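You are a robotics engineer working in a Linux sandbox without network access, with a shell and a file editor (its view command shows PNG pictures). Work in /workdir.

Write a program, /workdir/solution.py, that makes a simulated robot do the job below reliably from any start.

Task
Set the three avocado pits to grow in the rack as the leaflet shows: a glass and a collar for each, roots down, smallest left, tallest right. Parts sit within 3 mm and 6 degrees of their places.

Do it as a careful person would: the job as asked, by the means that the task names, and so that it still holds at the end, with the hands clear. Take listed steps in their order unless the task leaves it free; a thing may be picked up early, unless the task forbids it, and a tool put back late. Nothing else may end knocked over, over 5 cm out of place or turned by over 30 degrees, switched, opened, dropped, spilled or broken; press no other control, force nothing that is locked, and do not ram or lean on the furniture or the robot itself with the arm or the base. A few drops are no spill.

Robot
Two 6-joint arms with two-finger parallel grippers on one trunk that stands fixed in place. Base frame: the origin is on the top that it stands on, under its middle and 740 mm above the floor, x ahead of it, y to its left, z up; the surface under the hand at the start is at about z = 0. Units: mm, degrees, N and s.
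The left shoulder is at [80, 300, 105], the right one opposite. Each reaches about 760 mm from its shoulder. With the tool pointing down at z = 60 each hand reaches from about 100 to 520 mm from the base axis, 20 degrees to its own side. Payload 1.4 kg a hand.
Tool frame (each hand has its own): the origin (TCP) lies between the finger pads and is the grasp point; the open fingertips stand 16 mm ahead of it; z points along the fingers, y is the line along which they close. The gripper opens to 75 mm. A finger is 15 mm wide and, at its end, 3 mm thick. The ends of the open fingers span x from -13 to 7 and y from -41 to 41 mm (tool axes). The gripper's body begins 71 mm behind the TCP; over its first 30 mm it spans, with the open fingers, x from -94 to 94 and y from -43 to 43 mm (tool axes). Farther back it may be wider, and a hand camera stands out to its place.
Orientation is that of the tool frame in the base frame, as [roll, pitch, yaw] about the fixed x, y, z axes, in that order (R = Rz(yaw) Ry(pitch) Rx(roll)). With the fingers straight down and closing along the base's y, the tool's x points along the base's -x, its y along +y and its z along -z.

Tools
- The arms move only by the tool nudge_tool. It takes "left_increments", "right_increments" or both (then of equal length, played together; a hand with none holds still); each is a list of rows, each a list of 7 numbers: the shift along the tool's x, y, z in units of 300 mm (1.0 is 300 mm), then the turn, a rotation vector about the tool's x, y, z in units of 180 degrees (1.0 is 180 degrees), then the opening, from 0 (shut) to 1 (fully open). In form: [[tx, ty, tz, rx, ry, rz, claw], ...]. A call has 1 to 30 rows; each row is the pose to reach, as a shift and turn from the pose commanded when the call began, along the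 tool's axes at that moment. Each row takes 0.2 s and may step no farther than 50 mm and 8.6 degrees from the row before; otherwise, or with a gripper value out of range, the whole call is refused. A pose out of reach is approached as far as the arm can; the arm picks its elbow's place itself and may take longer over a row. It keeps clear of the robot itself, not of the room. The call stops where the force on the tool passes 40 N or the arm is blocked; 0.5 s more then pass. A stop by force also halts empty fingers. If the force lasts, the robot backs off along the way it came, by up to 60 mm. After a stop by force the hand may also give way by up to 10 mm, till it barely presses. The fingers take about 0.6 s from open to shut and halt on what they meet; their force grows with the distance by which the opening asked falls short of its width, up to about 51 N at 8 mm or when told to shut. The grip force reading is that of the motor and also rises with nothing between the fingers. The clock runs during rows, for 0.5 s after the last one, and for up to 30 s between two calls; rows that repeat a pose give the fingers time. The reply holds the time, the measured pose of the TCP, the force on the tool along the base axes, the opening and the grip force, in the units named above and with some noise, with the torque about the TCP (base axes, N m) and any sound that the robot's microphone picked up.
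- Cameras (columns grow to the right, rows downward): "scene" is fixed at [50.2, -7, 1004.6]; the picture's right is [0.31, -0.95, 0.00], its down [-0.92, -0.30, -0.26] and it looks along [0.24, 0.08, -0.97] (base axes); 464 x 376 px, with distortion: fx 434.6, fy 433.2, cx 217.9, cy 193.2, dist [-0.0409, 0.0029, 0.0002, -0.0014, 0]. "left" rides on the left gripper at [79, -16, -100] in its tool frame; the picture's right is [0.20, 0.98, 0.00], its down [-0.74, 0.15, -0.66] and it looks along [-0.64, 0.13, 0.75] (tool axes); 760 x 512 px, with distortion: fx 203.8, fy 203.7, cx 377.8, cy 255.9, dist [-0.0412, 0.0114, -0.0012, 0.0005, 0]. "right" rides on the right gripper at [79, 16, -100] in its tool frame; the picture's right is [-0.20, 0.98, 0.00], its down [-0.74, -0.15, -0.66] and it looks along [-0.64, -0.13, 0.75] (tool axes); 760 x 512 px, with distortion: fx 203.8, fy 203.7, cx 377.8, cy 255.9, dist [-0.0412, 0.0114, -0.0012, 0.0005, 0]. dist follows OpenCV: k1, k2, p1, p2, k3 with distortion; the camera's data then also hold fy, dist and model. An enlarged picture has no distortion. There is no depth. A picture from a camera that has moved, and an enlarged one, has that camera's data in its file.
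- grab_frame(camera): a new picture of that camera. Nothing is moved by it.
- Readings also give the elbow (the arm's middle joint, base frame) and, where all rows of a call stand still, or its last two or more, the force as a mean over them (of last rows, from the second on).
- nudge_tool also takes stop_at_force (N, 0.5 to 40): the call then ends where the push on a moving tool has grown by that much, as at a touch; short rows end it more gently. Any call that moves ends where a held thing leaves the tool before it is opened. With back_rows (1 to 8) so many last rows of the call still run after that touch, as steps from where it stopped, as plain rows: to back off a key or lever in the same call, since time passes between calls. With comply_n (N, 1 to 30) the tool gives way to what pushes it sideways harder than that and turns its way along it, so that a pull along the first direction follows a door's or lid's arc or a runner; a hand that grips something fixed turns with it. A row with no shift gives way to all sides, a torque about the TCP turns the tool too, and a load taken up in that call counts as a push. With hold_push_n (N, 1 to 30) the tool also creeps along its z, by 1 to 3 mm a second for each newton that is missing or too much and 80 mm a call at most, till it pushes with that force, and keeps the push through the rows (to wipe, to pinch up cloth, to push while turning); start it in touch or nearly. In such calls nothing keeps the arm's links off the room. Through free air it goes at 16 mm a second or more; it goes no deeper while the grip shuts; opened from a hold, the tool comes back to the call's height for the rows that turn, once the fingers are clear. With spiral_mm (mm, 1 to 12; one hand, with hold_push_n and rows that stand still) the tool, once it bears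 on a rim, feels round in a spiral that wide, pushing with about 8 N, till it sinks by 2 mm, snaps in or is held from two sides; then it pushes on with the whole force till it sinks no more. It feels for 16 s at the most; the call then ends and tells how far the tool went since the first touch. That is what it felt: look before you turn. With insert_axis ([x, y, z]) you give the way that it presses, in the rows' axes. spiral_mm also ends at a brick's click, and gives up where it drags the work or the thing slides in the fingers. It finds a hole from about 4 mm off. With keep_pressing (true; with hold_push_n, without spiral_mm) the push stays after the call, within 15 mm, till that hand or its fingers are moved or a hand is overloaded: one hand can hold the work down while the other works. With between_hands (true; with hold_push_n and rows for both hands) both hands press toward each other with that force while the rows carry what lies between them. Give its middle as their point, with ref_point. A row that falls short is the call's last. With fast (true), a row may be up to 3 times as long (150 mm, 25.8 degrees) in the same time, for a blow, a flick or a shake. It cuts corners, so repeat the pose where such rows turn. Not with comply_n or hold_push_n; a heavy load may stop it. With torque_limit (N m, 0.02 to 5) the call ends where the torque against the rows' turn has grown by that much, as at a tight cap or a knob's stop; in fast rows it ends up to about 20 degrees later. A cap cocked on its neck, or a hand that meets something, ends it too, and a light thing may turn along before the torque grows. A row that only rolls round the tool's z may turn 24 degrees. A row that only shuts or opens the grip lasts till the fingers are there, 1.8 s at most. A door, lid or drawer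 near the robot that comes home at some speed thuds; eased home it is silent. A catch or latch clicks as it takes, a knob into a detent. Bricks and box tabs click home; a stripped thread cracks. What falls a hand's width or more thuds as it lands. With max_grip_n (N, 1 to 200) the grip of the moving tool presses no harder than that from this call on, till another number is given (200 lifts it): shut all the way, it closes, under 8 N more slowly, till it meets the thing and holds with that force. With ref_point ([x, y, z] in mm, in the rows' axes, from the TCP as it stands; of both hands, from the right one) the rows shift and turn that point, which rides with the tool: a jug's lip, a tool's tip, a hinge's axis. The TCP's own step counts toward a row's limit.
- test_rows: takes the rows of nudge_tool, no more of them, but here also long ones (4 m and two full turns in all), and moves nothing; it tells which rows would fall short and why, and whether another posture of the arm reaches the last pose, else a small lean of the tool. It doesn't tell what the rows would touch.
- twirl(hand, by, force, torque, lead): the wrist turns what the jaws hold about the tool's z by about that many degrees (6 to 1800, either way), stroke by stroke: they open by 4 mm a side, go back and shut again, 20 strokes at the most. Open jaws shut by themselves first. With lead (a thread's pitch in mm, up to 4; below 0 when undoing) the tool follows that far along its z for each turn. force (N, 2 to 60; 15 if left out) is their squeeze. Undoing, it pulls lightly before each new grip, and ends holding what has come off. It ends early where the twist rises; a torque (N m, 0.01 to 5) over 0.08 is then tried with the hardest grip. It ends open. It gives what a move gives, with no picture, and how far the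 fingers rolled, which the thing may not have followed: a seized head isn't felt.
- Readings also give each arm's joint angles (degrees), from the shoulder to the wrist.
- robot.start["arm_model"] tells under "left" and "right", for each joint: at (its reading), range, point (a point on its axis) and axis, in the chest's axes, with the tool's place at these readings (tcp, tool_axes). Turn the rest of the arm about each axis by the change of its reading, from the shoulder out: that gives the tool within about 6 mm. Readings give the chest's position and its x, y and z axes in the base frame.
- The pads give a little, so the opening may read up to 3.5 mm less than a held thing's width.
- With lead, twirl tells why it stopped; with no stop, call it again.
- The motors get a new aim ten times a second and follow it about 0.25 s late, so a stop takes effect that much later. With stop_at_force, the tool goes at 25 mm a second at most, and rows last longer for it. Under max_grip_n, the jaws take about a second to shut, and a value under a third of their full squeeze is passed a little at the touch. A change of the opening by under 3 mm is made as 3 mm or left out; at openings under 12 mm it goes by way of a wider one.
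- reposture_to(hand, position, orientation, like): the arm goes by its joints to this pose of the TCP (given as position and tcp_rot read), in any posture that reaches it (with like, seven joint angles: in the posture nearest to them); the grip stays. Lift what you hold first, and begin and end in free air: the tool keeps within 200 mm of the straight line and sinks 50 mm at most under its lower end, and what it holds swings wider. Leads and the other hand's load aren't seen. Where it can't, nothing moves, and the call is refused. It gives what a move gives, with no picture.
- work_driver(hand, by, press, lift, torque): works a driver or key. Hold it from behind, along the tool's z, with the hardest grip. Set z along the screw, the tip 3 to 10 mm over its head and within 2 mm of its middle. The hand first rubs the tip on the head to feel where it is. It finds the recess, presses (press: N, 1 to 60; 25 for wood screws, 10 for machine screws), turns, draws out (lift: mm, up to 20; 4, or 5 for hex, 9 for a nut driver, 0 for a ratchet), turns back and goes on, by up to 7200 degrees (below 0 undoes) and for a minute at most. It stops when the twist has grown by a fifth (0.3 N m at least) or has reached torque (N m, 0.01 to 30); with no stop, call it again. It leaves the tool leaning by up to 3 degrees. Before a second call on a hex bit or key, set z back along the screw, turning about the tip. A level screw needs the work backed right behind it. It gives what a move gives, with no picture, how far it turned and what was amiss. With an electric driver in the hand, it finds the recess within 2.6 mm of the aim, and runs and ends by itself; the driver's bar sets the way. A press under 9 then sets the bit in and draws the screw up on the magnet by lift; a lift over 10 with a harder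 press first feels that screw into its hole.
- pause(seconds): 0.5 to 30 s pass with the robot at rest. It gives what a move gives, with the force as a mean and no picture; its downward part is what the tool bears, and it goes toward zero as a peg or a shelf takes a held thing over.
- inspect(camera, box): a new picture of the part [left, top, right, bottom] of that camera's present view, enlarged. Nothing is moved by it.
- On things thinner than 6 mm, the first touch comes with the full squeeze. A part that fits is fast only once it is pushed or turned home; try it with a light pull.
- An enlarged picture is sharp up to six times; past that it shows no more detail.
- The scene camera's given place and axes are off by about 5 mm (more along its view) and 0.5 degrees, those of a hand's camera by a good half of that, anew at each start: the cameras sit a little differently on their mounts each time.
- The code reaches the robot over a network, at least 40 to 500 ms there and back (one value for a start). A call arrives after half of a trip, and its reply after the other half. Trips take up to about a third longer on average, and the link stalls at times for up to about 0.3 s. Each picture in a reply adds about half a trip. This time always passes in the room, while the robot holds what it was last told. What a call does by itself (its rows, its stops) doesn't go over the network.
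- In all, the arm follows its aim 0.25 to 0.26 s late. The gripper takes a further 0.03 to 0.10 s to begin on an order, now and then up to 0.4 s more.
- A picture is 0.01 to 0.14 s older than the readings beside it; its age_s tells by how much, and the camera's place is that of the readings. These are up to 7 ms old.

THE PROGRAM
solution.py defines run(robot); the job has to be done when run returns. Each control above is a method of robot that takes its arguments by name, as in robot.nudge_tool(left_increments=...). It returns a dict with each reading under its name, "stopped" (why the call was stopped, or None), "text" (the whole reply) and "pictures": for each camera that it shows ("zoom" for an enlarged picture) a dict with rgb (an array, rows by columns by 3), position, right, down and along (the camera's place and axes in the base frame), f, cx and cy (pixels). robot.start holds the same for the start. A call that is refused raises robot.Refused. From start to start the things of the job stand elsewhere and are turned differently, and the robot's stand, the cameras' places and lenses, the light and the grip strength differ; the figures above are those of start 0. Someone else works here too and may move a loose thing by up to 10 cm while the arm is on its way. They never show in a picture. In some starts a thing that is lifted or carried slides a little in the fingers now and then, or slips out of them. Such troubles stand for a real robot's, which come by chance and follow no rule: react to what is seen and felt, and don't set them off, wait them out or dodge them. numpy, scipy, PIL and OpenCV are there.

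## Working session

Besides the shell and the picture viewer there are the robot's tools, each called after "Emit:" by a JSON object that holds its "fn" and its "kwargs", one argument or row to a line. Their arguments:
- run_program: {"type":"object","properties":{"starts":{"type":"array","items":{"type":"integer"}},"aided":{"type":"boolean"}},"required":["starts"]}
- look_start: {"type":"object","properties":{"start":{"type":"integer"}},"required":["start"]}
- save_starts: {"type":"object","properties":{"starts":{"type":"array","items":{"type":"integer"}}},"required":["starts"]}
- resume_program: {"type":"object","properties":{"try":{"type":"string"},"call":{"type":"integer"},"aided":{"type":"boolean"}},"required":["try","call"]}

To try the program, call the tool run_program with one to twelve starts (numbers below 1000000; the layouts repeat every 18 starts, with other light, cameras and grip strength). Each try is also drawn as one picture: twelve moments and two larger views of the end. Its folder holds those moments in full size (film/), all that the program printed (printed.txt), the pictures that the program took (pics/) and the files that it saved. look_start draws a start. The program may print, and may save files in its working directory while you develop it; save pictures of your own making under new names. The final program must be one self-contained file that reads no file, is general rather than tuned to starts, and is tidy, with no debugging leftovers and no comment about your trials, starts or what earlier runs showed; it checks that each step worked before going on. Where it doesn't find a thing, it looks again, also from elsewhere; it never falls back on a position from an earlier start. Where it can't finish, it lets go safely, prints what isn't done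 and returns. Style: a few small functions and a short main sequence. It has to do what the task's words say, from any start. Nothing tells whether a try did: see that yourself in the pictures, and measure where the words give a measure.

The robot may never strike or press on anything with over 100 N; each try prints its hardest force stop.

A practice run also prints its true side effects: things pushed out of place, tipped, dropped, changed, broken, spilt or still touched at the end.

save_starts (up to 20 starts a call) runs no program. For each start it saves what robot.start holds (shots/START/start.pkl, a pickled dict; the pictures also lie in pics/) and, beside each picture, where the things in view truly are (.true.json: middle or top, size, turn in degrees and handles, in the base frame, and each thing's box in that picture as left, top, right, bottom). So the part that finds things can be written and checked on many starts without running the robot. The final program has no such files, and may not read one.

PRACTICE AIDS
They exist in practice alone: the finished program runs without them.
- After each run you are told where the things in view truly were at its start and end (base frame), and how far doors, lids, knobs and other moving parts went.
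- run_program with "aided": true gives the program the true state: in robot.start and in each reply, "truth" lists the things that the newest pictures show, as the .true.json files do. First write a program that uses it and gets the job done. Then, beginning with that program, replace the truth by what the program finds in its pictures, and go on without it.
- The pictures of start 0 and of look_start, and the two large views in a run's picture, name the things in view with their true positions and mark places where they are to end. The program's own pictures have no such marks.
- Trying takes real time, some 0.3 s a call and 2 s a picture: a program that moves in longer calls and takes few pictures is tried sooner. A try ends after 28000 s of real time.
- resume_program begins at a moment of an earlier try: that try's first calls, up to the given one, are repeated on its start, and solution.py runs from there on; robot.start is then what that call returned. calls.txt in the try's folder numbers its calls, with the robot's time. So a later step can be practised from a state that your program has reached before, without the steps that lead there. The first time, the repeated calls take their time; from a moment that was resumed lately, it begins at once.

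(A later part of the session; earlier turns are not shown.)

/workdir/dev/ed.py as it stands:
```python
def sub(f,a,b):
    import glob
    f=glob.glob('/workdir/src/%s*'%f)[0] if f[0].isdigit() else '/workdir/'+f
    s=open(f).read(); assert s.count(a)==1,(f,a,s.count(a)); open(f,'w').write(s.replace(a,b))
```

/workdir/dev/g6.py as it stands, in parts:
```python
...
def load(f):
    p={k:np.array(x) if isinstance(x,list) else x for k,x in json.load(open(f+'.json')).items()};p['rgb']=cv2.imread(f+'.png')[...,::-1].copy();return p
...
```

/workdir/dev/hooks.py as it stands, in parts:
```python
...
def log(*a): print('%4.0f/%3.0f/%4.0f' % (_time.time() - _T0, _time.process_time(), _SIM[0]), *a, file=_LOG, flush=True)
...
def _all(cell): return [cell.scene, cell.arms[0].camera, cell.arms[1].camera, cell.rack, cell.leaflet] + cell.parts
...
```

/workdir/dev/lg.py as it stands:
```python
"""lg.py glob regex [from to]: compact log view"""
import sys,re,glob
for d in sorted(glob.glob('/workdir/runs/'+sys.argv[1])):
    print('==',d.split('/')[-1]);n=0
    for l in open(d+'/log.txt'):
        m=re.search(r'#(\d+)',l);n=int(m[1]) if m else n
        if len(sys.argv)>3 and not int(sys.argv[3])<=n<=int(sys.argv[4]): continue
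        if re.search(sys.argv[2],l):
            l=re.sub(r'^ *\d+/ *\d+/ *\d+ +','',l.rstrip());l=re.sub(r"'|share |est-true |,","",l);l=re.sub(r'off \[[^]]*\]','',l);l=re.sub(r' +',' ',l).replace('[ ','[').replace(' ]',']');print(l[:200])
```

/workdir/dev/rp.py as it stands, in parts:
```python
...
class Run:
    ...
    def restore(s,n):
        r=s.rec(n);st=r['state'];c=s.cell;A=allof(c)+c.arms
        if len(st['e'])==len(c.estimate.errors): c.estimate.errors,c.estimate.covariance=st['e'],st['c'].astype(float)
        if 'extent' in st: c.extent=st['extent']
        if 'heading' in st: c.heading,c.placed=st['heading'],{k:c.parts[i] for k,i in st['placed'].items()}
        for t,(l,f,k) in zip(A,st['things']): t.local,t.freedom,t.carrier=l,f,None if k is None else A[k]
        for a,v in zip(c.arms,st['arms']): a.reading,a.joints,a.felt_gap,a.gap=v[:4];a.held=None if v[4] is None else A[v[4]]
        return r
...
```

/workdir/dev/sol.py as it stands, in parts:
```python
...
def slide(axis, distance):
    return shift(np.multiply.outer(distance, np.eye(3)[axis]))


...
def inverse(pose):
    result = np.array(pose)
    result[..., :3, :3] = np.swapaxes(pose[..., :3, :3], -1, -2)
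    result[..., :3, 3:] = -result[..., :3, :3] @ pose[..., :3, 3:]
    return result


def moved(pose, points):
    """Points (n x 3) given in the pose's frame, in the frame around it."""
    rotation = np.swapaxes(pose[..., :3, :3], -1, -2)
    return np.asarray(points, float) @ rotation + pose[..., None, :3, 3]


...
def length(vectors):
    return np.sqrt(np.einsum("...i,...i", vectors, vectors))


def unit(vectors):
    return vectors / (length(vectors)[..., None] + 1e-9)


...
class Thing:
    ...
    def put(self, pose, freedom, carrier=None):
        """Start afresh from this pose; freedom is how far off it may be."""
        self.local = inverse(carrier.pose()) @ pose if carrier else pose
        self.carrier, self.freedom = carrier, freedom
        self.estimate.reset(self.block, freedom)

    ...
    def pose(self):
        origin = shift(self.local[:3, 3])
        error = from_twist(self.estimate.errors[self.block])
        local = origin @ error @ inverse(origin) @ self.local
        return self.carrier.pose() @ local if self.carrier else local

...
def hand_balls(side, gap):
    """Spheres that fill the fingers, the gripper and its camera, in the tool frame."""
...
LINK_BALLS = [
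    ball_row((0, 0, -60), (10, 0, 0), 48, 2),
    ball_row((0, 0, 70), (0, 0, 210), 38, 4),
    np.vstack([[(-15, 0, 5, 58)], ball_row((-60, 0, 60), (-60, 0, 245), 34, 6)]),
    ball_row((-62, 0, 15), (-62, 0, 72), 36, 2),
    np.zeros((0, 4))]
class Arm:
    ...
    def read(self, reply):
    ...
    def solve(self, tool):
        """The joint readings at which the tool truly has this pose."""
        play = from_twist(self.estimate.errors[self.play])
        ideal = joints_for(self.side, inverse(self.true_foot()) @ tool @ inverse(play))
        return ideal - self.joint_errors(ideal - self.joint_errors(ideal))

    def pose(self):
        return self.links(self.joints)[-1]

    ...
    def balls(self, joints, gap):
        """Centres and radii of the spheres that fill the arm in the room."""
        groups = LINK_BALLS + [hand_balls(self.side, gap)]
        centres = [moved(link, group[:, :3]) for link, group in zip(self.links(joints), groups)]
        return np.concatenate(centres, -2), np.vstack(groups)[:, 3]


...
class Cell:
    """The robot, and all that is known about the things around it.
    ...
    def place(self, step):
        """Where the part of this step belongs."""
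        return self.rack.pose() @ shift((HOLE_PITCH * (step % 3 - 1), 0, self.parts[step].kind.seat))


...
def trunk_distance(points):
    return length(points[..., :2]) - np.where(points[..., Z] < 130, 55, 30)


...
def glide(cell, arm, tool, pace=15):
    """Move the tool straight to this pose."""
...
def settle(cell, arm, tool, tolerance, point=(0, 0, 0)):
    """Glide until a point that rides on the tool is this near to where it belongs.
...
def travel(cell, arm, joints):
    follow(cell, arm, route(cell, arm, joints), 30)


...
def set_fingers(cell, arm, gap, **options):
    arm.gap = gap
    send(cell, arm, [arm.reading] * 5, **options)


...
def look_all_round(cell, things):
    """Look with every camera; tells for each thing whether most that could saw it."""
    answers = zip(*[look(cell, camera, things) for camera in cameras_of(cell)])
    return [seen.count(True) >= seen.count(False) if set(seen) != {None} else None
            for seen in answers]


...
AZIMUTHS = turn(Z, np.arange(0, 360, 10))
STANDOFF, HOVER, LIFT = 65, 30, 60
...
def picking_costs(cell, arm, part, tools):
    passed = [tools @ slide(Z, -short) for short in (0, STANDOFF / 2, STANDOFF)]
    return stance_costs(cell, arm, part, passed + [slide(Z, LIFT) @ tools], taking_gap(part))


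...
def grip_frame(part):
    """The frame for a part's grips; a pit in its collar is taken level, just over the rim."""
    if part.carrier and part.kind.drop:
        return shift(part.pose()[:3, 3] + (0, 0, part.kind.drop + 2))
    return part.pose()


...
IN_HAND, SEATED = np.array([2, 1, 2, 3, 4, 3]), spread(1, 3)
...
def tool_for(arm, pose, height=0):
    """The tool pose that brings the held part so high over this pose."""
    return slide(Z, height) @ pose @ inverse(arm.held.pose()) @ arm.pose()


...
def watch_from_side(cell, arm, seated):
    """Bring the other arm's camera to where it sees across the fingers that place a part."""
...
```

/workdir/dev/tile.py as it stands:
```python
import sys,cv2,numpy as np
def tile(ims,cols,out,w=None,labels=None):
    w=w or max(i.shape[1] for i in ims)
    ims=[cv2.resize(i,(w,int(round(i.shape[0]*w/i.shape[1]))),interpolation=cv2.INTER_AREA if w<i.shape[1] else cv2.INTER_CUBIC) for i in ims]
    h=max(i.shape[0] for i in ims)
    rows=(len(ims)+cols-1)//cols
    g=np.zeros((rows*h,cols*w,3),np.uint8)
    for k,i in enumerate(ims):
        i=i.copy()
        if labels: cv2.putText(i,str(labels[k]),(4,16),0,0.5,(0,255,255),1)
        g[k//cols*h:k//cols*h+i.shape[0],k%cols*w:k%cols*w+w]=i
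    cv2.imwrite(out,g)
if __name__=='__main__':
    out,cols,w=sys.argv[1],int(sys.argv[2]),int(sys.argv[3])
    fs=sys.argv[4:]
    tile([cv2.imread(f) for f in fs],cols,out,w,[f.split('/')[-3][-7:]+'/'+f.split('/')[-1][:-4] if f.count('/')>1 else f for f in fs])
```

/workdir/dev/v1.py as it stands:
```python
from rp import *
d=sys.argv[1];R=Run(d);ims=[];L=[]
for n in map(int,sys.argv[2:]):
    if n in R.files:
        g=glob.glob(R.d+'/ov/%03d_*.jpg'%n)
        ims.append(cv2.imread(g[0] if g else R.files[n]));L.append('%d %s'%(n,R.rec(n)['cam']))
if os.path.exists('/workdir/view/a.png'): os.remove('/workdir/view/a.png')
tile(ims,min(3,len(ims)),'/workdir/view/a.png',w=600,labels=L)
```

View /workdir/view/a.png

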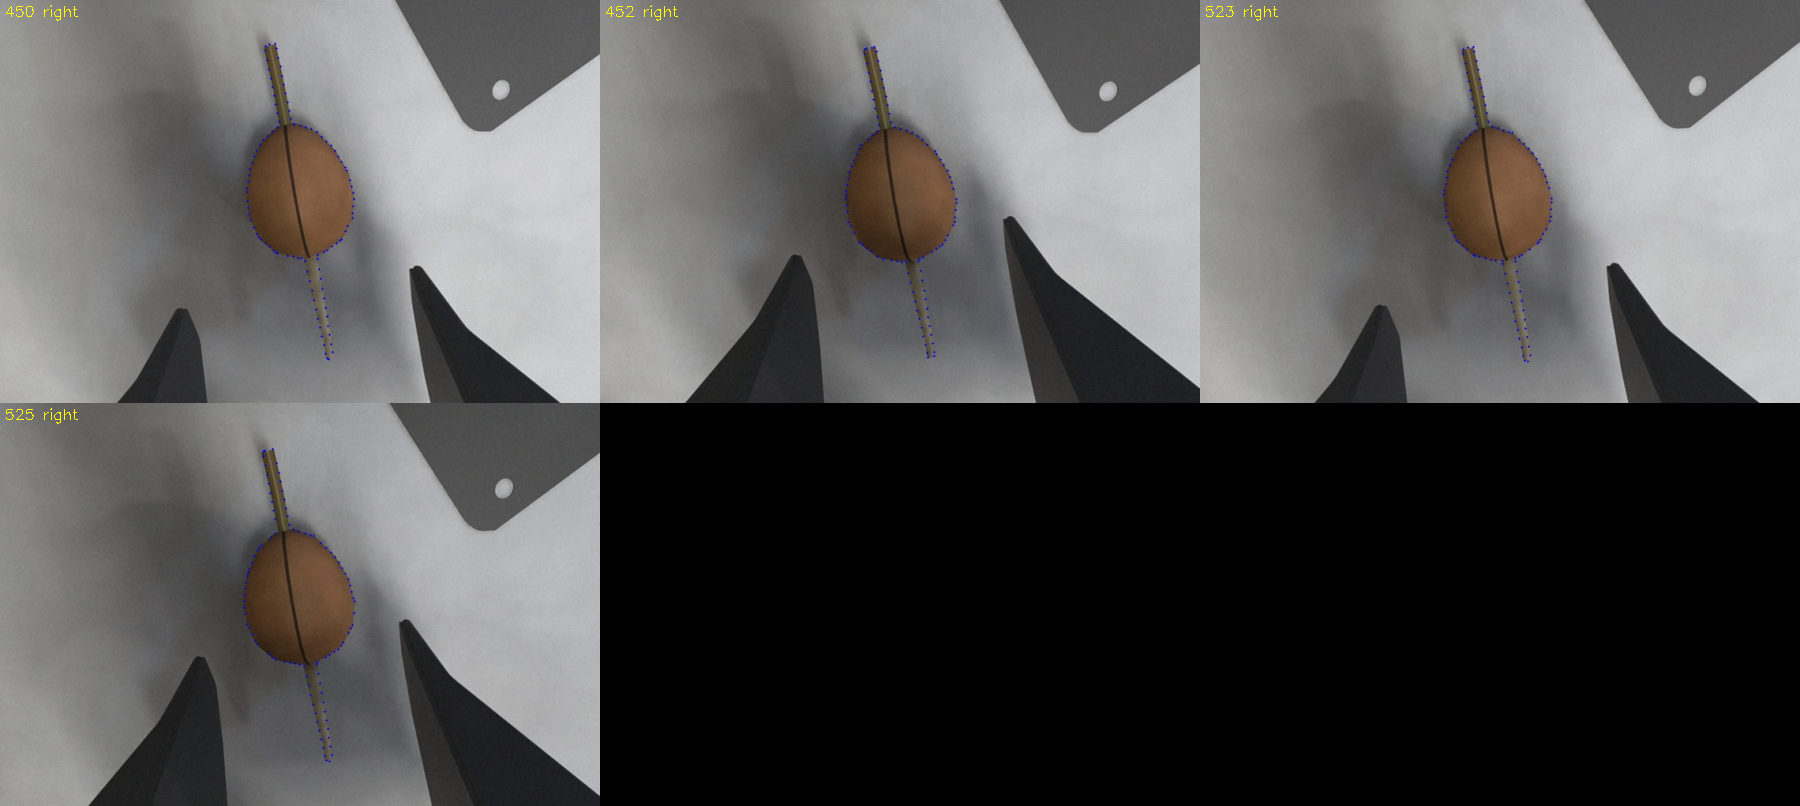

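```bash
cd /workdir/dev && cat > v3.py <<'E'
from rp import *
R=Run('015_start17');R.restore(452);c=R.cell;a=c.arms[1]
T=a.pose().copy();T[:3,3]=(162.6,-212.6,43.2);q=a.solve(T);print(q)
cs,rs=a.balls(q,58);up=len(np.vstack(LINK_BALLS[:2]));h=len(np.vstack(LINK_BALLS))
D=length(cs[h:,None]-cs[None,:h])-rs[h:,None]-rs[None,:h]
for j in range(h-2): i=D[:,j].argmin();print(j,cs[j],rs[j],'-',hand_balls(-1,58)[i],cs[h+i],round(D[i,j],1))
t=trunk_distance(cs)-rs;print(t.min(),t.argmin(),cs[t.argmin()])
E
python3 v3.py; grep -l "would meet" ../runs/*/log.txt; grep -h -o "row [0-9]*: [a-z' ]*" ../runs/*/log.txt | sed 's/row [0-9]*//' | sort | uniq -c; ls; grep -n "test_rows" *.py | head
```

```text
[ 50.17  -5.12 133.04  66.4   92.99 -11.16]
0 [  70.2  -295.77   43.97] 48.0 - [ 5.9 30.6 14.5  1.6] [ 130.82 -208.48   30.76] 57.5
1 [  75.6  -288.    104.05] 48.0 - [  81.   16. -103.   19.] [ 126.75 -252.8   163.72] 19.1
2 [  77.11 -284.88  173.83] 38.0 - [  81.   16. -103.   19.] [ 126.75 -252.8   163.72] 3.0
3 [  73.92 -287.99  220.28] 38.0 - [  81.   16. -103.   19.] [ 126.75 -252.8   163.72] 28.0
4 [  70.73 -291.09  266.74] 38.0 - [  81.   16. -103.   19.] [ 126.75 -252.8   163.72] 66.4
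5 [  67.54 -294.19  313.19] 38.0 - [  81.   16. -103.   19.] [ 126.75 -252.8   163.72] 109.0
6 [  72.05 -287.48  375.7 ] 58.0 - [  81.   16. -103.   19.] [ 126.75 -252.8   163.72] 144.7
7 [ 116.73 -232.24  377.35] 34.0 - [ -44.    0. -168.   31.] [ 198.53 -134.32  194.  ] 158.4
8 [ 135.28 -209.73  354.59] 34.0 - [ -44.    0. -168.   31.] [ 198.53 -134.32  194.  ] 123.3
9 [ 153.83 -187.21  331.83] 34.0 - [ -44.    0. -168.   31.] [ 198.53 -134.32  194.  ] 89.3
10 [ 172.39 -164.7   309.08] 34.0 - [ -44.    0. -168.   31.] [ 198.53 -134.32  194.  ] 56.9
11 [ 190.94 -142.18  286.32] 34.0 - [ -44.    0. -168.   31.] [ 198.53 -134.32  194.  ] 28.0
12 [ 209.49 -119.67  263.56] 34.0 - [ -44.    0. -168.   31.] [ 198.53 -134.32  194.  ] 6.9
132.59614871557042 62 [ 165.98 -109.04   71.37]
../runs/015_start17/log.txt
      6 : joint 
    226 : the arm would meet the robot's body
__pycache__
aided.py
build.py
c1.py
c2.py
c3.py
c4.py
c5.py
c6.py
d1.py
d2.py
e.py
ed.py
ex.py
g1.py
g2.py
g3.py
g4.py
g5.py
g6.py
hooks.py
kin.py
lg.py
mm.sh
mock.py
overview.py
poses.pkl
rp.py
sol.py
t1.py
t2.py
t3.py
t4.py
t5.py
tile.py
v1.py
v2.py
v3.py
vis0.py
w1.py
x1.py
x1a.py
```

```bash
cd /workdir/dev && grep -h "joint " ../runs/*/log.txt | cut -c1-330 | head -4; python3 lg.py 015_start5 . 388 466 | cut -c1-130 | grep -v ' rack '
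```

```text
 199/ 52/ 139    #95 {'right hand out of reach, approached as far as the arm can': 'row 3 (row 3: joint 4 at its end (1 is at the shoulder); short by 4.0 mm and 3.0 degrees)'}
 205/ 55/ 142    #96 {'right hand out of reach, approached as far as the arm can': 'row 1 (row 1: joint 4 at its end (1 is at the shoulder); short by 13.0 mm and 6.0 degrees)'}
 209/ 56/ 144    #97 {'right hand out of reach, approached as far as the arm can': 'row 1 (row 1: joint 4 at its end (1 is at the shoulder); short by 12.0 mm and 6.0 degrees)'}
 220/ 58/ 151    #99 {'right hand out of reach, approached as far as the arm can': 'row 1 (row 1: joint 4 at its end (1 is at the shoulder); short by 10.0 mm and 6.0 degrees)'}
== 015_start5
#388 s budding pit7 [0.98] n 58 [-4.9 -2.8 -0.3] tilt 89.3/90
#389 l travel 23 at [300. -230.3 221.9] err [-2.2 2.5 1.2] F [-0.4 0.6 -0.2] gap 34.2
#392 l collar5 [0.96] n 81 [-3. -2.1 0.4] tilt 0.0/0
#392 l budding pit7 [1.00] n 89 [-3.2 -2.4 -0.3] tilt 0.8/2
#393 s collar5 [0.94] n 97 [-3. -2.1 0.4] tilt 0.0/0
#393 s budding pit7 [0.97] n 29 [-3.2 -2.1 -0.4] tilt 1.0/2
#394 l glide 3 at [304.3 -233.7 197.4] err [1.6 -1.1 -1.6] F [-0.8 -0.1 -0.3] gap 34.2
#395 l glide 2 at [303.4 -232.9 196.2] err [0.1 0. -2.3] F [-0.1 -0.6 -0.5] gap 34.2
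#396 l glide 2 at [302.9 -233.4 199.3] err [-0.1 -0.6 1.1] F [1.2 -0.7 -0.9] gap 34.2
#397 l collar5 [1.00] n 83 [-2.9 -2.1 0.4] tilt 0.0/0
#397 l budding pit7 [1.00] n 88 [-2.8 -1.1 -0.1] tilt 0.4/0
#398 s collar5 [0.97] n 94 [-2.9 -2.1 0.3] tilt 0.0/0
#398 s budding pit7 [0.00] n 0 [-2.8 -1.1 -0.1] tilt 0.3/0
#399 l glide 2 at [302.3 -231.7 194.1] err [-0.5 0.9 0.2] F [0.7 -2. -0.6] gap 34.2
#400 l glide 2 at [302.1 -232.4 195.1] err [-0.5 0. 1.1] F [-0.2 0.2 -1.4] gap 34.2
#401 l glide 2 at [302.9 -232.1 194.1] err [0.3 0.5 -0.2] F [-0.6 1. -1.1] gap 34.2
#402 l put_in 13 at [303.4 -234.2 144.] err [0.5 -1.4 1.1] F [0.9 0.3 0.2] gap 34.2 {stop_at_force: 18}
#403 l collar5 [0.94] n 40 [-2.9 -2.1 0.3] tilt 0.0/0
#403 l budding pit7 [0.98] n 57 [-2.4 -1.5 0.1] tilt 0.5/0
#404 s collar5 [1.00] n 36 [-2.9 -2.1 0.3] tilt 0.0/0
#404 s budding pit7 [0.00] n 0 [-2.4 -1.5 0.1] tilt 0.5/0
#405 l glide 2 at [303.4 -232.8 137.3] err [0.6 -0.1 -0.5] F [-0.9 0.1 0.4] gap 34.2
#406 l glide 2 at [302.1 -232.4 136.7] err [-0.9 0.3 -1.] F [-0.1 -1.8 -0.4] gap 34.2
#407 l glide 2 at [302.5 -232.7 137.] err [-0.1 -0.1 -0.5] F [-0.4 0.1 -0.7] gap 34.2
#408 l let_go 5 at [303.5 -233. 138.2] err [1. -0.3 1.2] F [0.6 0. -0.1] gap 50.1
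#409 l glide 6 at [292.5 -181.1 169.3] err [0.2 0.1 2.2] F [0.5 -1.1 -0.7] gap 50.1
#410 l budding pit7 [1.00] n 68 [-2. -1.9 0.5] tilt 3.2/6
#411 s budding pit7 [0.95] n 55 [-1.9 -2.8 0.1] tilt 5.4/6
#412 l travel 10 at [285.1 -131.7 208.] err [-0.9 -1.8 -1.6] F [-1.4 0.9 -0.7] gap 50.1
#413 l budding pit7 [0.95] n 82 [-1.7 -3. -0.2] tilt 5.3/6
#414 s budding pit7 [0.94] n 81 [-1.7 -3. -0.2] tilt 5.3/6
#415 r travel 12 at [195.3 -259.4 212.5] err [-1.6 -1.7 -0.] F [0.6 -0.1 0.7] gap 50.4
#416 l budding pit7 [0.96] n 81 [-1.7 -3. -0.2] tilt 5.3/6
#417 r budding pit7 [0.82 0.81 0.79] n 83 [-1.9 -2.7 -0.2] tilt 5.4/6
#418 s budding pit7 [0.95] n 83 [-1.9 -2.7 -0.1] tilt 5.4/6
CHECK #418 budding pit False [-0.5 -0.2 -0.3] [-1.9 -2.7 -0.1] tilt 5.4/6
SETBACK #418 the budding pit doesnt sit in its place
#419 l travel 20 at [318.2 301.7 466.1] err [2.4 2. -0.5] F [-1.3 -0.5 -0.8] gap 50.1
#420 r travel 12 at [308. -299.6 485.7] err [-1.3 0.1 -0.3] F [-0.1 1.3 1.3] gap 50.4
#421 s leafy pit8 [0.98] n 50 [0.4 -0.8 0.7] tilt 90.5/90
PICK #421 left budding pit lean 75 [304.4 -239.2 132.4]
#422 l travel 24 at [293.9 -167.6 154.3] err [1.7 2.3 -1.6] F [0.2 -0.5 0.7] gap 58.0
#423 s leafy pit8 [1.00] n 49 [0.4 -0.8 0.7] tilt 90.5/90
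#424 l budding pit7 [1.00] n 66 [-1.9 -2.7 -0.1] tilt 5.5/6
#425 l glide 4 at [296.2 -199.5 146.4] err [-1. -1. -1.8] F [-0.6 1.1 -0.3] gap 58.0
#426 l budding pit7 [0.97] n 62 [-2.3 -2.8 -0.2] tilt 5.6/6
#427 l glide 3 at [301.2 -226.4 142.] err [-0.2 0.2 1.6] F [-0.3 2.6 -0.2] gap 58.0
#428 l glide 2 at [302.2 -225.9 139.8] err [0.7 0.5 -1.1] F [0.9 -0.4 0.3] gap 58.0
#429 l glide 2 at [301.8 -231.9 139.2] err [-0.8 0.1 0.3] F [-0.6 0.5 0.4] gap 58.0
#430 l pick 5 at [302.6 -231.8 139.1] err [0.8 0.1 -0.1] F [-0.4 0. 1.6] gap 34.2 {max_grip_n: 15}
#431 l glide 7 at [303.1 -231.9 222.2] err [1. -0.2 -2.4] F [0.7 -1.4 -0.4] gap 34.2
#432 l budding pit7 [1.00] n 90 [-2. -2. 0.6] tilt 6.0/6
#433 s budding pit7 [1.00] n 40 [-3. -2.5 -0.1] tilt 6.3/6
#434 l travel 3 at [302.9 -233.6 228.] err [-0.6 0.1 1.9] F [-1.3 2. -0.4] gap 34.2
#435 r travel 18 at [227.5 -314.5 236.5] err [1.2 0.2 0.1] F [0.1 0.2 0.2] gap 50.4
#439 l collar5 [0.95] n 84 [-1.8 -2.3 0.3] tilt 0.0/0
#439 l budding pit7 [1.00] n 90 [-2.1 -1.2 -0.6] tilt 0.4/1
#440 r collar5 [1.00] n 105 [-1.8 -2.3 0.2] tilt 0.1/0
#440 r budding pit7 [0.84 0.87 0.85] n 85 [-1.8 -2.3 -0.6] tilt 0.5/1
#441 s collar5 [0.94] n 97 [-1.9 -2.3 0.2] tilt 0.1/0
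#441 s budding pit7 [1.00] n 44 [-2. -2.5 -0.7] tilt 0.5/1
#442 l glide 3 at [303.1 -232. 199.8] err [-0.5 0.6 -4.] F [0.8 -1.3 0.4] gap 34.2
#443 l glide 2 at [303.6 -233. 204.] err [0.2 -0.2 1.5] F [-1.1 0.2 -2.3] gap 34.2
#444 l collar5 [1.00] n 86 [-1.9 -2.3 0.2] tilt 0.1/0
#444 l budding pit7 [1.00] n 90 [-2.1 -2.3 -0.] tilt 0.2/0
#445 r collar5 [0.99] n 102 [-1.9 -2.3 0.2] tilt 0.1/0
#445 r budding pit7 [0.85 0.83 0.82] n 83 [-2.1 -2.6 -0.2] tilt 0.3/0
#446 s collar5 [0.96] n 93 [-1.9 -2.4 0.2] tilt 0.1/0
#446 s budding pit7 [0.99] n 41 [-2.3 -2.7 -0.3] tilt 0.3/0
#447 l glide 2 at [302.9 -232.5 198.4] err [-0.7 0.5 -0.3] F [0.4 -1. 0.5] gap 34.2
#448 l put_in 13 at [304.8 -234.1 150.1] err [1.1 -1.2 2.3] F [0.4 0.1 0.5] gap 34.2 {stop_at_force: 18}
#449 l collar5 [0.81 0.81 0.83] n 41 [-1.9 -2.4 0.2] tilt 0.1/0
#449 l budding pit7 [0.99] n 68 [-2.3 -2.3 -0.4] tilt 0.5/0
#450 r collar5 [1.00] n 70 [-1.9 -2.4 0.2] tilt 0.0/0
#450 r budding pit7 [0.91] n 54 [-2.3 -2.5 -0.3] tilt 0.2/0
#451 s collar5 [0.97] n 60 [-1.9 -2.4 0.2] tilt 0.0/0
#451 s budding pit7 [0.83 0.00 0.81] n 26 [-2.4 -2.5 -0.4] tilt 0.2/0
#452 l glide 2 at [304.2 -232.1 142.1] err [0.9 0.8 -0.6] F [0.3 -0.8 1.5] gap 34.2
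#453 l glide 2 at [302.9 -233.4 142.3] err [-0.8 -0.7 -0.2] F [-0.5 1.1 -0.8] gap 34.2
#454 l glide 2 at [303.3 -233.2 142.1] err [0.1 -0.1 -0.5] F [-0.6 -0.2 0.5] gap 34.2
#455 l let_go 5 at [302.9 -233.6 141.8] err [-0.4 -0.4 -0.3] F [0.5 0.9 0.6] gap 50.1
#456 l glide 6 at [296.1 -182.6 176.5] err [1.4 -0.3 1.9] F [0.9 -1.4 -0.2] gap 50.1
#457 l budding pit7 [0.96] n 70 [-1.9 -2.1 0.4] tilt 7.9/9
#458 r budding pit7 [0.94] n 65 [-1.9 -2.4 0.1] tilt 8.1/9
#459 s budding pit7 [0.90] n 66 [-1.9 -2.4 0.] tilt 8.2/9
#460 l budding pit7 [0.98] n 73 [-2. -2.4 0.1] tilt 8.2/9
#461 r budding pit7 [0.94] n 71 [-2. -2.4 0.1] tilt 8.2/9
#462 s budding pit7 [0.93] n 64 [-2. -2.4 0.] tilt 8.2/9
#463 r travel 21 at [221.4 -267.4 220.5] err [-1.5 1.8 -0.4] F [0.7 0. 1.2] gap 50.4
#464 l budding pit7 [1.00] n 70 [-2. -2.4 0.1] tilt 8.2/9
#465 r budding pit7 [0.95] n 61 [-2. -2.4 0.] tilt 8.2/9
#466 s budding pit7 [0.91] n 65 [-2. -2.4 -0.] tilt 8.2/9
CHECK #466 budding pit False [0.3 -0.2 -0.3] [-2. -2.4 -0.] tilt 8.2/9
SETBACK #466 the budding pit doesnt sit in its place
```

```bash
cd /workdir/dev && cat build.py; cat x1.py | head -40; sed -n 418,424p ../runs/015_start5/calls.txt | cut -c1-150; python3 - <<'E'
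import pickle
r=pickle.load(open('/workdir/runs/015_start5/st/457.pkl','rb'))
for t in r['truth']:
    if 'bud' in t['name']: print(t)
E
```

```text
import glob,sys
src=''.join(open(f).read() for f in sorted(glob.glob('/workdir/src/*.py'))).rstrip()+'\n'
open('/workdir/dev/sol.py','w').write(src)
if len(sys.argv)>1:
    extra=''.join('\n\n'+open(f'/workdir/dev/{a}.py').read() for a in sys.argv[1:] if a!='final')
    open('/workdir/solution.py','w').write(src+extra)
def run(robot):
    import pickle
    cell = Cell(robot); arm = cell.arms[1]; out = []
    rng = np.random.default_rng(1)
    def go(tag, rows, **k):
        rows = np.c_[np.array(rows, float) / spread(300, 180), np.ones(len(rows))].tolist()
        r = robot.nudge_tool(right_increments=rows, **k); arm.read(r)
        out.append((tag, np.array(rows[-1][:6]) * spread(300, 180), arm.reading, r['time_s'], arm.force, r['right_joint angles']))
    for q in ([10, 5, 105, 0, 100, 10], [30, 20, 70, 30, 60, -20]):
        follow(cell, arm, np.array([arm.joints, RAISED, q]), 30)
        for i in range(8): go('hold', [[0] * 6] * 2)
        for ax in (0, 1, 2):
            for d in [.4] * 6 + [-.4] * 6: go('step%d' % ax, [np.eye(6)[ax] * d] * 2)
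        for i in range(14):
            d = np.r_[rng.normal(0, 1, 3), 0, 0, 0]
            go('rand', [d] * 2); go('wait', [[0] * 6] * 4)
    pickle.dump(out, open('x.pkl', 'wb'))
418 481.7 s inspect
419 486.6 s nudge_tool
420 489.6 s nudge_tool
421 489.6 s inspect
422 495.4 s nudge_tool
423 495.5 s inspect
424 495.9 s inspect
{'name': 'budding avocado pit', 'centre': [307.0, -237.0, 123.0], 'size': [35.0, 36.0, 108.0], 'yaw': -27.0, 'tilt': 9, 'foot_top_z': [66.0, 180.0]}
```

```bash
cd /workdir/dev && cat > e.py <<'E'
from ed import sub
sub('50',"np.minimum(room[..., hand:], own)","np.minimum(room[..., hand:], own - 12)")
sub('50','''    arm.read(reply)
    return reply["stopped"]''','''    arm.read(reply)
    return reply["stopped"] or next((key for key in reply if "out of reach" in key), None)''')
E
python3 e.py
cat > xr.py <<'E'
def resumed(robot, d, n):
    """A cell with the state that run d had at picture n."""
    import pickle
    d = '/workdir/runs/' + d
    class P:
        start = pickle.load(open(d + '/st/start.pkl', 'rb'))
        def __getattr__(s, k): return getattr(robot, k)
    c = Cell(P()); st = pickle.load(open(d + '/st/%s.pkl' % n, 'rb'))['state']; A = _all(c) + c.arms
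    c.estimate.errors, c.estimate.covariance, c.extent, c.heading = st['e'], st['c'].astype(float), st['extent'], st['heading']
    c.placed = {k: c.parts[i] for k, i in st['placed'].items()}
    for t, (l, f, k) in zip(A, st['things']): t.local, t.freedom, t.carrier = l, f, None if k is None else A[k]
    for a, v in zip(c.arms, st['arms']): a.reading, a.joints, a.felt_gap, a.gap = v[:4]; a.held = None if v[4] is None else A[v[4]]
    return c
E
cat > x2.py <<'E'
def run(robot):
    cell = resumed(robot, '015_start5', '418'); arm = cell.arms[0]; part = cell.parts[7]; under = cell.placed[4]
    def ttilt(): return [t['tilt'] for t in cell.robot.truth if 'budd' in t['name']]
    def seat():
        pose = cell.place(7); pose[:2, 3] = moved(under.pose(), [(0, 0, 15)])[0, :2]; return pose
    def rel(P):
        v = unit(arm.pose()[:3, Y] * (1, 1, 0)); B = np.array([np.cross(v, (0, 0, 1)), v, (0, 0, 1)])
        return B @ (P - seat())[:3, 3], np.degrees(B[:2] @ P[:3, Z])
    grips = AZIMUTHS @ part.kind.grips[0]
    grip = grips[np.argmin(picking_costs(cell, arm, part, grip_frame(part) @ grips))]
    travel(cell, arm, arm.solve(grip_frame(part) @ grip @ slide(Z, -STANDOFF)))
    watched = False
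    for rep in range(3):
        for h in (2.5, 1, 0, -1, -2.5):
            settle(cell, arm, slide(Z, 0) @ grip_frame(part) @ grip, 1)
            set_fingers(cell, arm, 0, max_grip_n=15)
            part.put(part.pose(), IN_HAND, arm); arm.held = part
            glide(cell, arm, slide(Z, 14) @ arm.pose())
            if not watched: watched = True; watch_from_side(cell, arm, arm.pose())
            look_all_round(cell, [under, part])
            az = AZIMUTHS[np.argmax((AZIMUTHS[:, :3, X] @ (inverse(seat()) @ part.pose())[:3, X]))]
            point = moved(inverse(arm.pose()) @ part.pose(), [(0, 0, 0)])[0]
            settle(cell, arm, tool_for(arm, seat() @ az, max(h, 2.5)), (.4, .4, 1), point)
            if h < 2.5: settle(cell, arm, tool_for(arm, seat() @ az, h), (3, 3, .6), point) if h >= 0 else glide(cell, arm, tool_for(arm, seat() @ az, h))
            look_all_round(cell, [under, part])
            a = rel(part.pose()), ttilt(), arm.force; T = rel(arm.pose())[0]; C = under.pose()[:3, 3]
            arm.held = None; part.put(seat() @ az, SEATED, cell.rack)
            set_fingers(cell, arm, 50)
            look_all_round(cell, [under, part])
            log('X h', h, 'before', *a[0], a[1], 'F', a[2], 'arm moved', rel(arm.pose())[0] - T, 'after', *rel(part.pose()), ttilt())
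E
python3 build.py xr x2 hooks
```

```text
(no output)
```

Emit:
{"fn": "resume_program", "kwargs": {
  "try": "015_start5",
  "call": 418,
  "aided": true
}}

```text
start 5: the program ran to its end; ended at 720 s after 282 calls; force stops 0; side effects: none; picture: runs/016_start5/film.png
truly, at the start (base frame, mm): sprouting rack middle [307.0, -237.0, 41.0], turned -168.0 degrees; tall glass middle [314.0, -51.0, 45.0], turned -118.0 degrees; pit collar middle [221.0, -5.0, 12.0], turned -83.0 degrees; tall glass middle [404.0, 48.0, 45.0], turned -123.0 degrees; pit collar middle [209.0, 138.0, 12.0], turned 8.0 degrees; tall glass middle [491.0, 144.0, 45.0], turned 121.0 degrees; pit collar middle [315.0, 128.0, 12.0], turned 166.0 degrees; split avocado pit middle [297.0, -369.0, 17.0], turned 9.0 degrees; budding avocado pit middle [208.0, -387.0, 17.0], turned 0.0 degrees; leafy avocado pit middle [430.0, -456.0, 17.0], turned 29.0 degrees; purple cup middle [432.0, 313.0, 23.0], turned -90.0 degrees; white cup middle [342.0, 313.0, 23.0], turned -90.0 degrees; red cup middle [342.0, 224.0, 23.0], turned -90.0 degrees; cup lid middle [432.0, 220.0, 11.0], turned -90.0 degrees; yellow cup middle [432.0, 402.0, 23.0], turned -90.0 degrees; green cup middle [342.0, 402.0, 23.0], turned -90.0 degrees
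truly, at the end (base frame, mm): sprouting rack middle [307.0, -237.0, 41.0], turned -168.0 degrees; tall glass middle [384.0, -222.0, 65.0], turned -163.0 degrees; pit collar middle [383.0, -222.0, 113.0], turned -160.0 degrees; tall glass middle [306.0, -237.0, 65.0], turned -164.0 degrees; pit collar middle [230.0, -254.0, 113.0], turned -81.0 degrees; tall glass middle [230.0, -253.0, 65.0], turned 34.0 degrees; pit collar middle [306.0, -236.0, 113.0], turned 108.0 degrees; split avocado pit middle [383.0, -222.0, 120.0], turned -20.0 degrees; budding avocado pit middle [306.0, -237.0, 123.0], turned -27.0 degrees; leafy avocado pit middle [430.0, -456.0, 17.0], turned 29.0 degrees; pit nursery leaflet middle [595.0, -190.0, 133.0], turned -90.0 degrees
```

```bash
cd /workdir; python3 dev/lg.py '016*' 'X h|SETB|CRASH'
```

```text
== 016_start5
X h 2.5 before [-0.1 -0.4 2.8] [-0.4 0.2] [0] F [0. 1.1 -0.6] arm moved [0.7 0.3 1.7] after [-0.1 0.2 -0.2] [-0.8 3.5] [3]
X h 1 before [-0.2 1.4 1.6] [-0.2 -0.1] [0] F [1.3 0.1 -1.2] arm moved [0.9 0.7 1.2] after [0.4 -0.3 -0.2] [2.9 -7.] [8]
X h 0 before [0.6 1.1 2.] [-0. -0.1] [1] F [0.5 -0.3 0.3] arm moved [0.4 0.2 0.] after [-0.2 -0. 0.2] [-1.7 -3.3] [5]
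X h -1 before [0.1 -1.3 0.8] [-1. -0.1] [1] F [-1.2 0.5 0.5] arm moved [0.1 -0.3 0.2] after [-0.2 0.3 -0.3] [-2.6 6.4] [7]
X h -2.5 before [0.5 0.3 0.4] [-0.6 -0.4] [1] F [-0.7 0.1 1.] arm moved [0. 0.5 -0.] after [0. 0.3 0.1] [-1.9 -1.6] [2]
X h 2.5 before [0. -0.1 2.5] [-0.4 -0.2] [0] F [-0.8 0.6 -0.4] arm moved [0.6 0.2 1.4] after [-0.2 0.4 -0.2] [-0.5 0.2] [0]
X h 1 before [-0.2 0.5 1.8] [-0.1 0.] [0] F [-0.6 0.3 -0.5] arm moved [0.3 0. 0.6] after [0.3 -0.9 -0.2] [1.6 -9.1] [10]
X h 0 before [-0.6 -1. 0.7] [-0.4 0.1] [0] F [0.1 -0.7 1.5] arm moved [1.1 -0.3 1.] after [0.2 -0.2 0.1] [-0.2 4.7] [5]
X h -1 before [0.6 0.2 0.1] [-0.7 -0.1] [0] F [0. 0.3 -0.3] arm moved [0.5 -0.4 0.3] after [0.4 -0.1 0.4] [-2.1 0.7] [2]
X h -2.5 before [0.2 1.2 0.6] [-0.5 -0.4] [1] F [-0.6 -0.5 1.1] arm moved [0.2 -0.5 0.1] after [-0. -0.2 -0.2] [-0.4 -4.7] [5]
X h 2.5 before [-0.2 0.3 2.9] [-0.2 0.1] [0] F [0.4 -0.1 0.2] arm moved [0.6 1.5 0.8] after [0.2 -0.5 -0.] [0.2 -9.4] [10]
X h 1 before [0.8 -2.1 1.9] [-0.3 0.1] [0] F [0.9 0.4 0.] arm moved [0.3 0.1 0.5] after [0. 0.3 -0.1] [-4.3 8.3] [9]
X h 0 before [-0.3 0.3 0.5] [-0.1 -0.2] [1] F [0.3 -1.3 0.] arm moved [-0.1 0.3 0.1] after [0.1 0. -0.1] [2.2 -2.1] [4]
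X h -1 before [-0.4 -0.4 0.2] [-0.2 0.2] [1] F [1.5 -0.8 -0.9] arm moved [0. 0.3 0.1] after [0.2 -0.1 -0.2] [1.6 0.3] [3]
X h -2.5 before [0.7 0.3 -0.2] [-0.7 -0.2] [0] F [0.6 0.1 0.] arm moved [-0.1 0. -0.2] after [0. 0. -0.3] [-1.5 -0.6] [1]
```

```bash
cd /workdir/dev && cat > e.py <<'E'
from ed import sub
sub('dev/x2.py',"for rep in range(3):\n        for h in (2.5, 1, 0, -1, -2.5):","for rep in range(5):\n        for h in ([-2.5, -2.5], [-4], [-6], [-4, -4]):")
sub('dev/x2.py',"max(h, 2.5)), (.4, .4, 1), point)","2.5), (.7, .7, 1.5), point)")
sub('dev/x2.py',"            if h < 2.5: settle(cell, arm, tool_for(arm, seat() @ az, h), (3, 3, .6), point) if h >= 0 else glide(cell, arm, tool_for(arm, seat() @ az, h))","            for k in h: glide(cell, arm, tool_for(arm, seat() @ az, k), 3)")
E
python3 e.py; python3 build.py xr x2 hooks
```

```text
(no output)
```

Emit:
{"fn": "resume_program", "kwargs": {
  "try": "015_start5",
  "call": 418,
  "aided": true
}}

```text
start 5: the program ran to its end; ended at 816 s after 384 calls; force stops 0; side effects: none; picture: runs/017_start5/film.png
truly, at the start (base frame, mm): sprouting rack middle [307.0, -237.0, 41.0], turned -168.0 degrees; tall glass middle [314.0, -51.0, 45.0], turned -118.0 degrees; pit collar middle [221.0, -5.0, 12.0], turned -83.0 degrees; tall glass middle [404.0, 48.0, 45.0], turned -123.0 degrees; pit collar middle [209.0, 138.0, 12.0], turned 8.0 degrees; tall glass middle [491.0, 144.0, 45.0], turned 121.0 degrees; pit collar middle [315.0, 128.0, 12.0], turned 166.0 degrees; split avocado pit middle [297.0, -369.0, 17.0], turned 9.0 degrees; budding avocado pit middle [208.0, -387.0, 17.0], turned 0.0 degrees; leafy avocado pit middle [430.0, -456.0, 17.0], turned 29.0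 degrees; purple cup middle [432.0, 313.0, 23.0], turned -90.0 degrees; white cup middle [342.0, 313.0, 23.0], turned -90.0 degrees; red cup middle [342.0, 224.0, 23.0], turned -90.0 degrees; cup lid middle [432.0, 220.0, 11.0], turned -90.0 degrees; yellow cup middle [432.0, 402.0, 23.0], turned -90.0 degrees; green cup middle [342.0, 402.0, 23.0], turned -90.0 degrees
truly, at the end (base frame, mm): sprouting rack middle [305.0, -239.0, 41.0], turned -168.0 degrees; tall glass middle [382.0, -223.0, 65.0], turned -164.0 degrees; pit collar middle [382.0, -222.0, 113.0], turned -160.0 degrees; tall glass middle [305.0, -239.0, 65.0], turned -172.0 degrees; pit collar middle [228.0, -255.0, 113.0], turned -81.0 degrees; tall glass middle [228.0, -255.0, 65.0], turned 35.0 degrees; pit collar middle [366.0, -377.0, 12.0], turned 118.0 degrees; split avocado pit middle [383.0, -221.0, 120.0], turned -16.0 degrees; budding avocado pit middle [486.0, -334.0, 22.0], turned 155.0 degrees; leafy avocado pit middle [430.0, -456.0, 17.0], turned 29.0 degrees; pit nursery leaflet middle [595.0, -190.0, 133.0], turned -90.0 degrees
```

```bash
cd /workdir; python3 dev/lg.py '017*' 'X h|SETB|CRASH'
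```

```text
== 017_start5
X h [-2.5 -2.5] before [0.8 0. 0.2] [-1.2 -0.3] [1] F [-0.1 -0.9 1.5] arm moved [-0.9 -0.3 -2.2] after [-0.1 -0. 0.] [-1.6 -0.2] [1]
X h [-4] before [0.4 0.4 0.1] [-1.5 -0.4] [1] F [-0.6 0.2 1.9] arm moved [0.6 -0.5 -1.7] after [0.2 -0.2 0.6] [-3. -0.9] [3]
X h [-6] before [0.5 0. -0.2] [-1.4 -0.3] [1] F [0. 0.1 2.] arm moved [0.2 1.1 -1.7] after [0.3 -0.3 0.7] [-2.6 -1.] [3]
X h [-4 -4] before [0. 0.5 -0.3] [-2. -0.4] [2] F [0.4 0.4 1.3] arm moved [-0.4 -1.2 -2.1] after [0.3 -0.3 0.5] [-2.9 -0.4] [3]
X h [-2.5 -2.5] before [0.5 -0.1 0.2] [-0.9 -0.2] [1] F [0.8 -0.6 0.7] arm moved [0.3 0.3 -0.8] after [0.1 -0.1 0.4] [-1.6 -0.4] [1]
X h [-4] before [-0.1 0.4 -0.6] [-0.9 -0.3] [1] F [-1.2 4.4 1.8] arm moved [1. -0.5 -0.9] after [0.2 -0.2 0.4] [-1.6 -0.5] [1]
X h [-6] before [0.3 0.1 -0.5] [-0.8 -0.4] [1] F [-1.9 4.3 0.6] arm moved [0.5 0. -1.6] after [0.3 -0.5 0.7] [-2.7 -1.3] [3]
X h [-4 -4] before [0.5 0. 0.1] [-1.3 -0.3] [1] F [0.5 0.6 2.] arm moved [-1.1 -0.5 -3.2] after [0.3 -0.3 0.8] [-3.2 -0.3] [3]
X h [-2.5 -2.5] before [0.1 0.3 -0.3] [-0.7 -0.3] [1] F [0.8 -0.6 1.] arm moved [-0.5 0.1 -1.5] after [-0.8 -0.1 -0.1] [-1.7 -1.1] [2]
X h [-4] before [0.2 0.1 0.1] [-1.2 -0.4] [1] F [-0.5 0. 1.8] arm moved [0.5 -0.7 -1.8] after [0.1 -0.3 0.4] [-3. 0.2] [2]
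X h [-6] before [0.4 -0. -0.1] [-1.2 -0.4] [1] F [-0.5 1.6 1.7] arm moved [-0. 0.7 -3.] after [-0.4 -0. -0.2] [-2.8 -1.2] [2]
X h [-4 -4] before [0.3 0.2 -0.4] [-0.9 -0.3] [0] F [0.6 2.1 1.4] arm moved [-0.1 -0.2 -1.8] after [0.2 -0.3 0.3] [-2. -1.5] [2]
X h [-2.5 -2.5] before [0.3 -0.3 -0.3] [-1. -0.4] [0] F [0.7 0.2 1.2] arm moved [-0.5 -0.8 -1.1] after [-0.3 0.1 -0.2] [-1.6 0.7] [1]
X h [-4] before [0.7 0.3 0.2] [-0.8 -0.4] [1] F [-0.3 -0.8 2.5] arm moved [-0.5 0.2 -1.1] after [0.1 -0.2 0.2] [-1.8 -1.7] [2]
X h [-6] before [0.1 0.3 -0.4] [-0.8 -0.1] [0] F [-0.5 1.4 3.4] arm moved [0.5 -0.5 -1.] after [0. -0. 0.5] [-3. -0.1] [2]
X h [-4 -4] before [0.2 -0. 0.2] [-1.2 -0.5] [1] F [-1.1 1.2 1.5] arm moved [-0.6 -0.5 -3.5] after [-0.8 -0. 0.2] [-2.7 -0.1] [2]
X h [-2.5 -2.5] before [0.4 0.3 0.] [-0.7 -0.4] [1] F [-1.9 3. -0.3] arm moved [-0.3 0.1 -1.6] after [0.1 -0.4 0.4] [-1.3 -1.8] [2]
X h [-4] before [-0.1 0.1 -0.4] [-0.9 -0.3] [0] F [-0.1 -0.2 2.] arm moved [-0.3 -0.3 -0.5] after [-0.7 0.1 -0.] [-1.1 0.3] [1]
X h [-6] before [0.6 0.1 -0.5] [-1.6 -0.6] [1] F [-0.8 1.5 2.] arm moved [0.5 -1. 0.6] after [0. 0. 0.] [-0.3 -0.] [112]
X h [-4 -4] before [0.4 -0.5 -5.4] [-0.1 0.] [112] F [-0.5 0. 0.] arm moved [0.2 0.6 0.8] after [0. 0. 0.] [-0.3 -0.] [112]
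```

```bash
cd /workdir/dev && python3 lg.py '017*' . 345 367 | cut -c1-140; python3 lg.py '017*' 'run 5 at' | awk '{print $8}' | tr -d ']' | paste - - | tr '\n\t' ';,' ; ls ../runs/017_start5/pics | head -3; sed -i "s/\[3:\]))/[-len(s.ns):]))/" rp.py;  python3 v1.py 017_start5 $(seq 358 366)
```

```text
== 017_start5
#345 l glide 2 at [302.4 -233.7 136.2] err [-0.4 -0.3 -3.2] F [0.7 -0.8 -0.2] gap 50.1
#346 l glide 2 at [302.9 -234.6 139.3] err [0.2 -1. 0.9] F [0.7 1.5 -1.1] gap 50.1
#347 l run 5 at [303.4 -234.6 140.5] err [0.5 0.1 1.3] F [0.4 0.2 0.] gap 33.9 {max_grip_n: 15}
#348 l glide 2 at [303.5 -233.8 151.3] err [0. 0.6 -3.3] F [0.1 0.4 -1.3] gap 33.9
#349 l collar5 [0.97] n 42 [-2.9 -3.5 0.7] tilt 0.4/0
#349 l budding pit7 [0.98] n 67 [-3.7 -1.1 -0.7] tilt 2.2/2
#350 r collar5 [0.98] n 83 [-2.8 -3.3 0.8] tilt 0.4/0
#350 r budding pit7 [0.99] n 73 [-3. -3.3 -0.3] tilt 2.3/2
#351 s collar5 [1.00] n 48 [-2.3 -2.1 0.4] tilt 0.3/0
#351 s budding pit7 [0.00] n 0 [-2.9 -3.2 -0.1] tilt 2.2/2
#352 l glide 2 at [304. -233.5 144.7] err [0.7 0.8 1.9] F [0. 0.4 -0.2] gap 33.9
#353 l glide 2 at [303.5 -234.1 143.9] err [0. -0.1 0.5] F [-1.2 1.6 -0.6] gap 33.9
#354 l glide 5 at [303.3 -236. 139.2] err [-0.2 -1.5 5.] F [-0.8 1.5 2.] gap 33.9
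#355 l collar5 [0.91] n 40 [-3.4 -1.3 0.2] tilt 0.2/1
#355 l budding pit7 [0.99] n 53 [-3.7 -2.7 -0.3] tilt 1.5/1
#356 r collar5 [0.93] n 62 [-3.2 -1.5 0.3] tilt 0.5/1
#356 r budding pit7 [0.93] n 67 [-3.7 -2.6 -0.2] tilt 1.7/1
#357 s collar5 [0.00] n 0 [-3.1 -1.8 0.1] tilt 0.8/1
#357 s budding pit7 [0.00] n 0 [-3.7 -2.6 -0.2] tilt 1.7/1
#358 {heard: thud thud}
#358 l run 5 at [302.9 -236.4 140.2] err [-0.9 -0.6 0.7] F [0.2 0.1 1.3] gap 50.1
#359 l collar5 [0.00 0.00 0.00] n 39 [76.9 14.2 0.1] tilt 0.8/0
#359 l budding pit7 [0.01 0.01 0.01] n 58 [-183.1 89.1 100.2] tilt 0.3/111
#360 r collar5 [0.17 0.16 0.21] n 60 [76.9 14.2 0.1] tilt 0.8/0
#360 r budding pit7 [0.07 0.05 0.07] n 78 [-181.1 93.1 101.2] tilt 0.3/112
#361 s collar5 [0.00] n 0 [76.9 14.2 0.1] tilt 0.8/0
#361 s budding pit7 [0.00] n 0 [-181.1 93.1 101.2] tilt 0.3/112
X h [-6] before [0.6 0.1 -0.5] [-1.6 -0.6] [1] F [-0.8 1.5 2.] arm moved [0.5 -1. 0.6] after [0. 0. 0.] [-0.3 -0.] [112]
#362 l glide 2 at [304.7 -232.5 135.] err [1.2 0.8 -4.5] F [0.1 1.3 -1.] gap 50.1
#363 l glide 2 at [303.6 -232.4 135.9] err [-0.3 0.8 -2.3] F [0.3 -1.2 0.9] gap 50.1
#364 l glide 2 at [303.2 -233.5 138.2] err [-0.4 -0.3 -0.1] F [0.7 -2.1 -1.] gap 50.1
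#365 l glide 2 at [303.3 -233.8 139.7] err [-0.2 -0.2 0.7] F [0.6 -1. 0.1] gap 50.1
#366 l run 5 at [303.5 -233.8 140.4] err [0.2 0. 0.7] F [0.5 0.8 -0.3] gap 0.0 {max_grip_n: 15}
#367 l glide 2 at [302.8 -233.4 153.7] err [-0.7 0.3 -0.7] F [-1.6 2. -1.] gap 0.0
,138.1;136.4,139.4;137.1,140.;137.6,139.3;136.5,139.7;138.4,138.1;135.7,141.4;139.,139.9;136.4,140.8;138.8,139.9;137.6,140.9;137.3,138.3;135.8,140.2;138.4,140.4;139.3,139.4;137.7,140.3;136.1,140.2;137.8,139.6;138.2,140.5;140.2,140.4;135.8,;461_zoom.json
461_zoom.png
469_zoom.json
```

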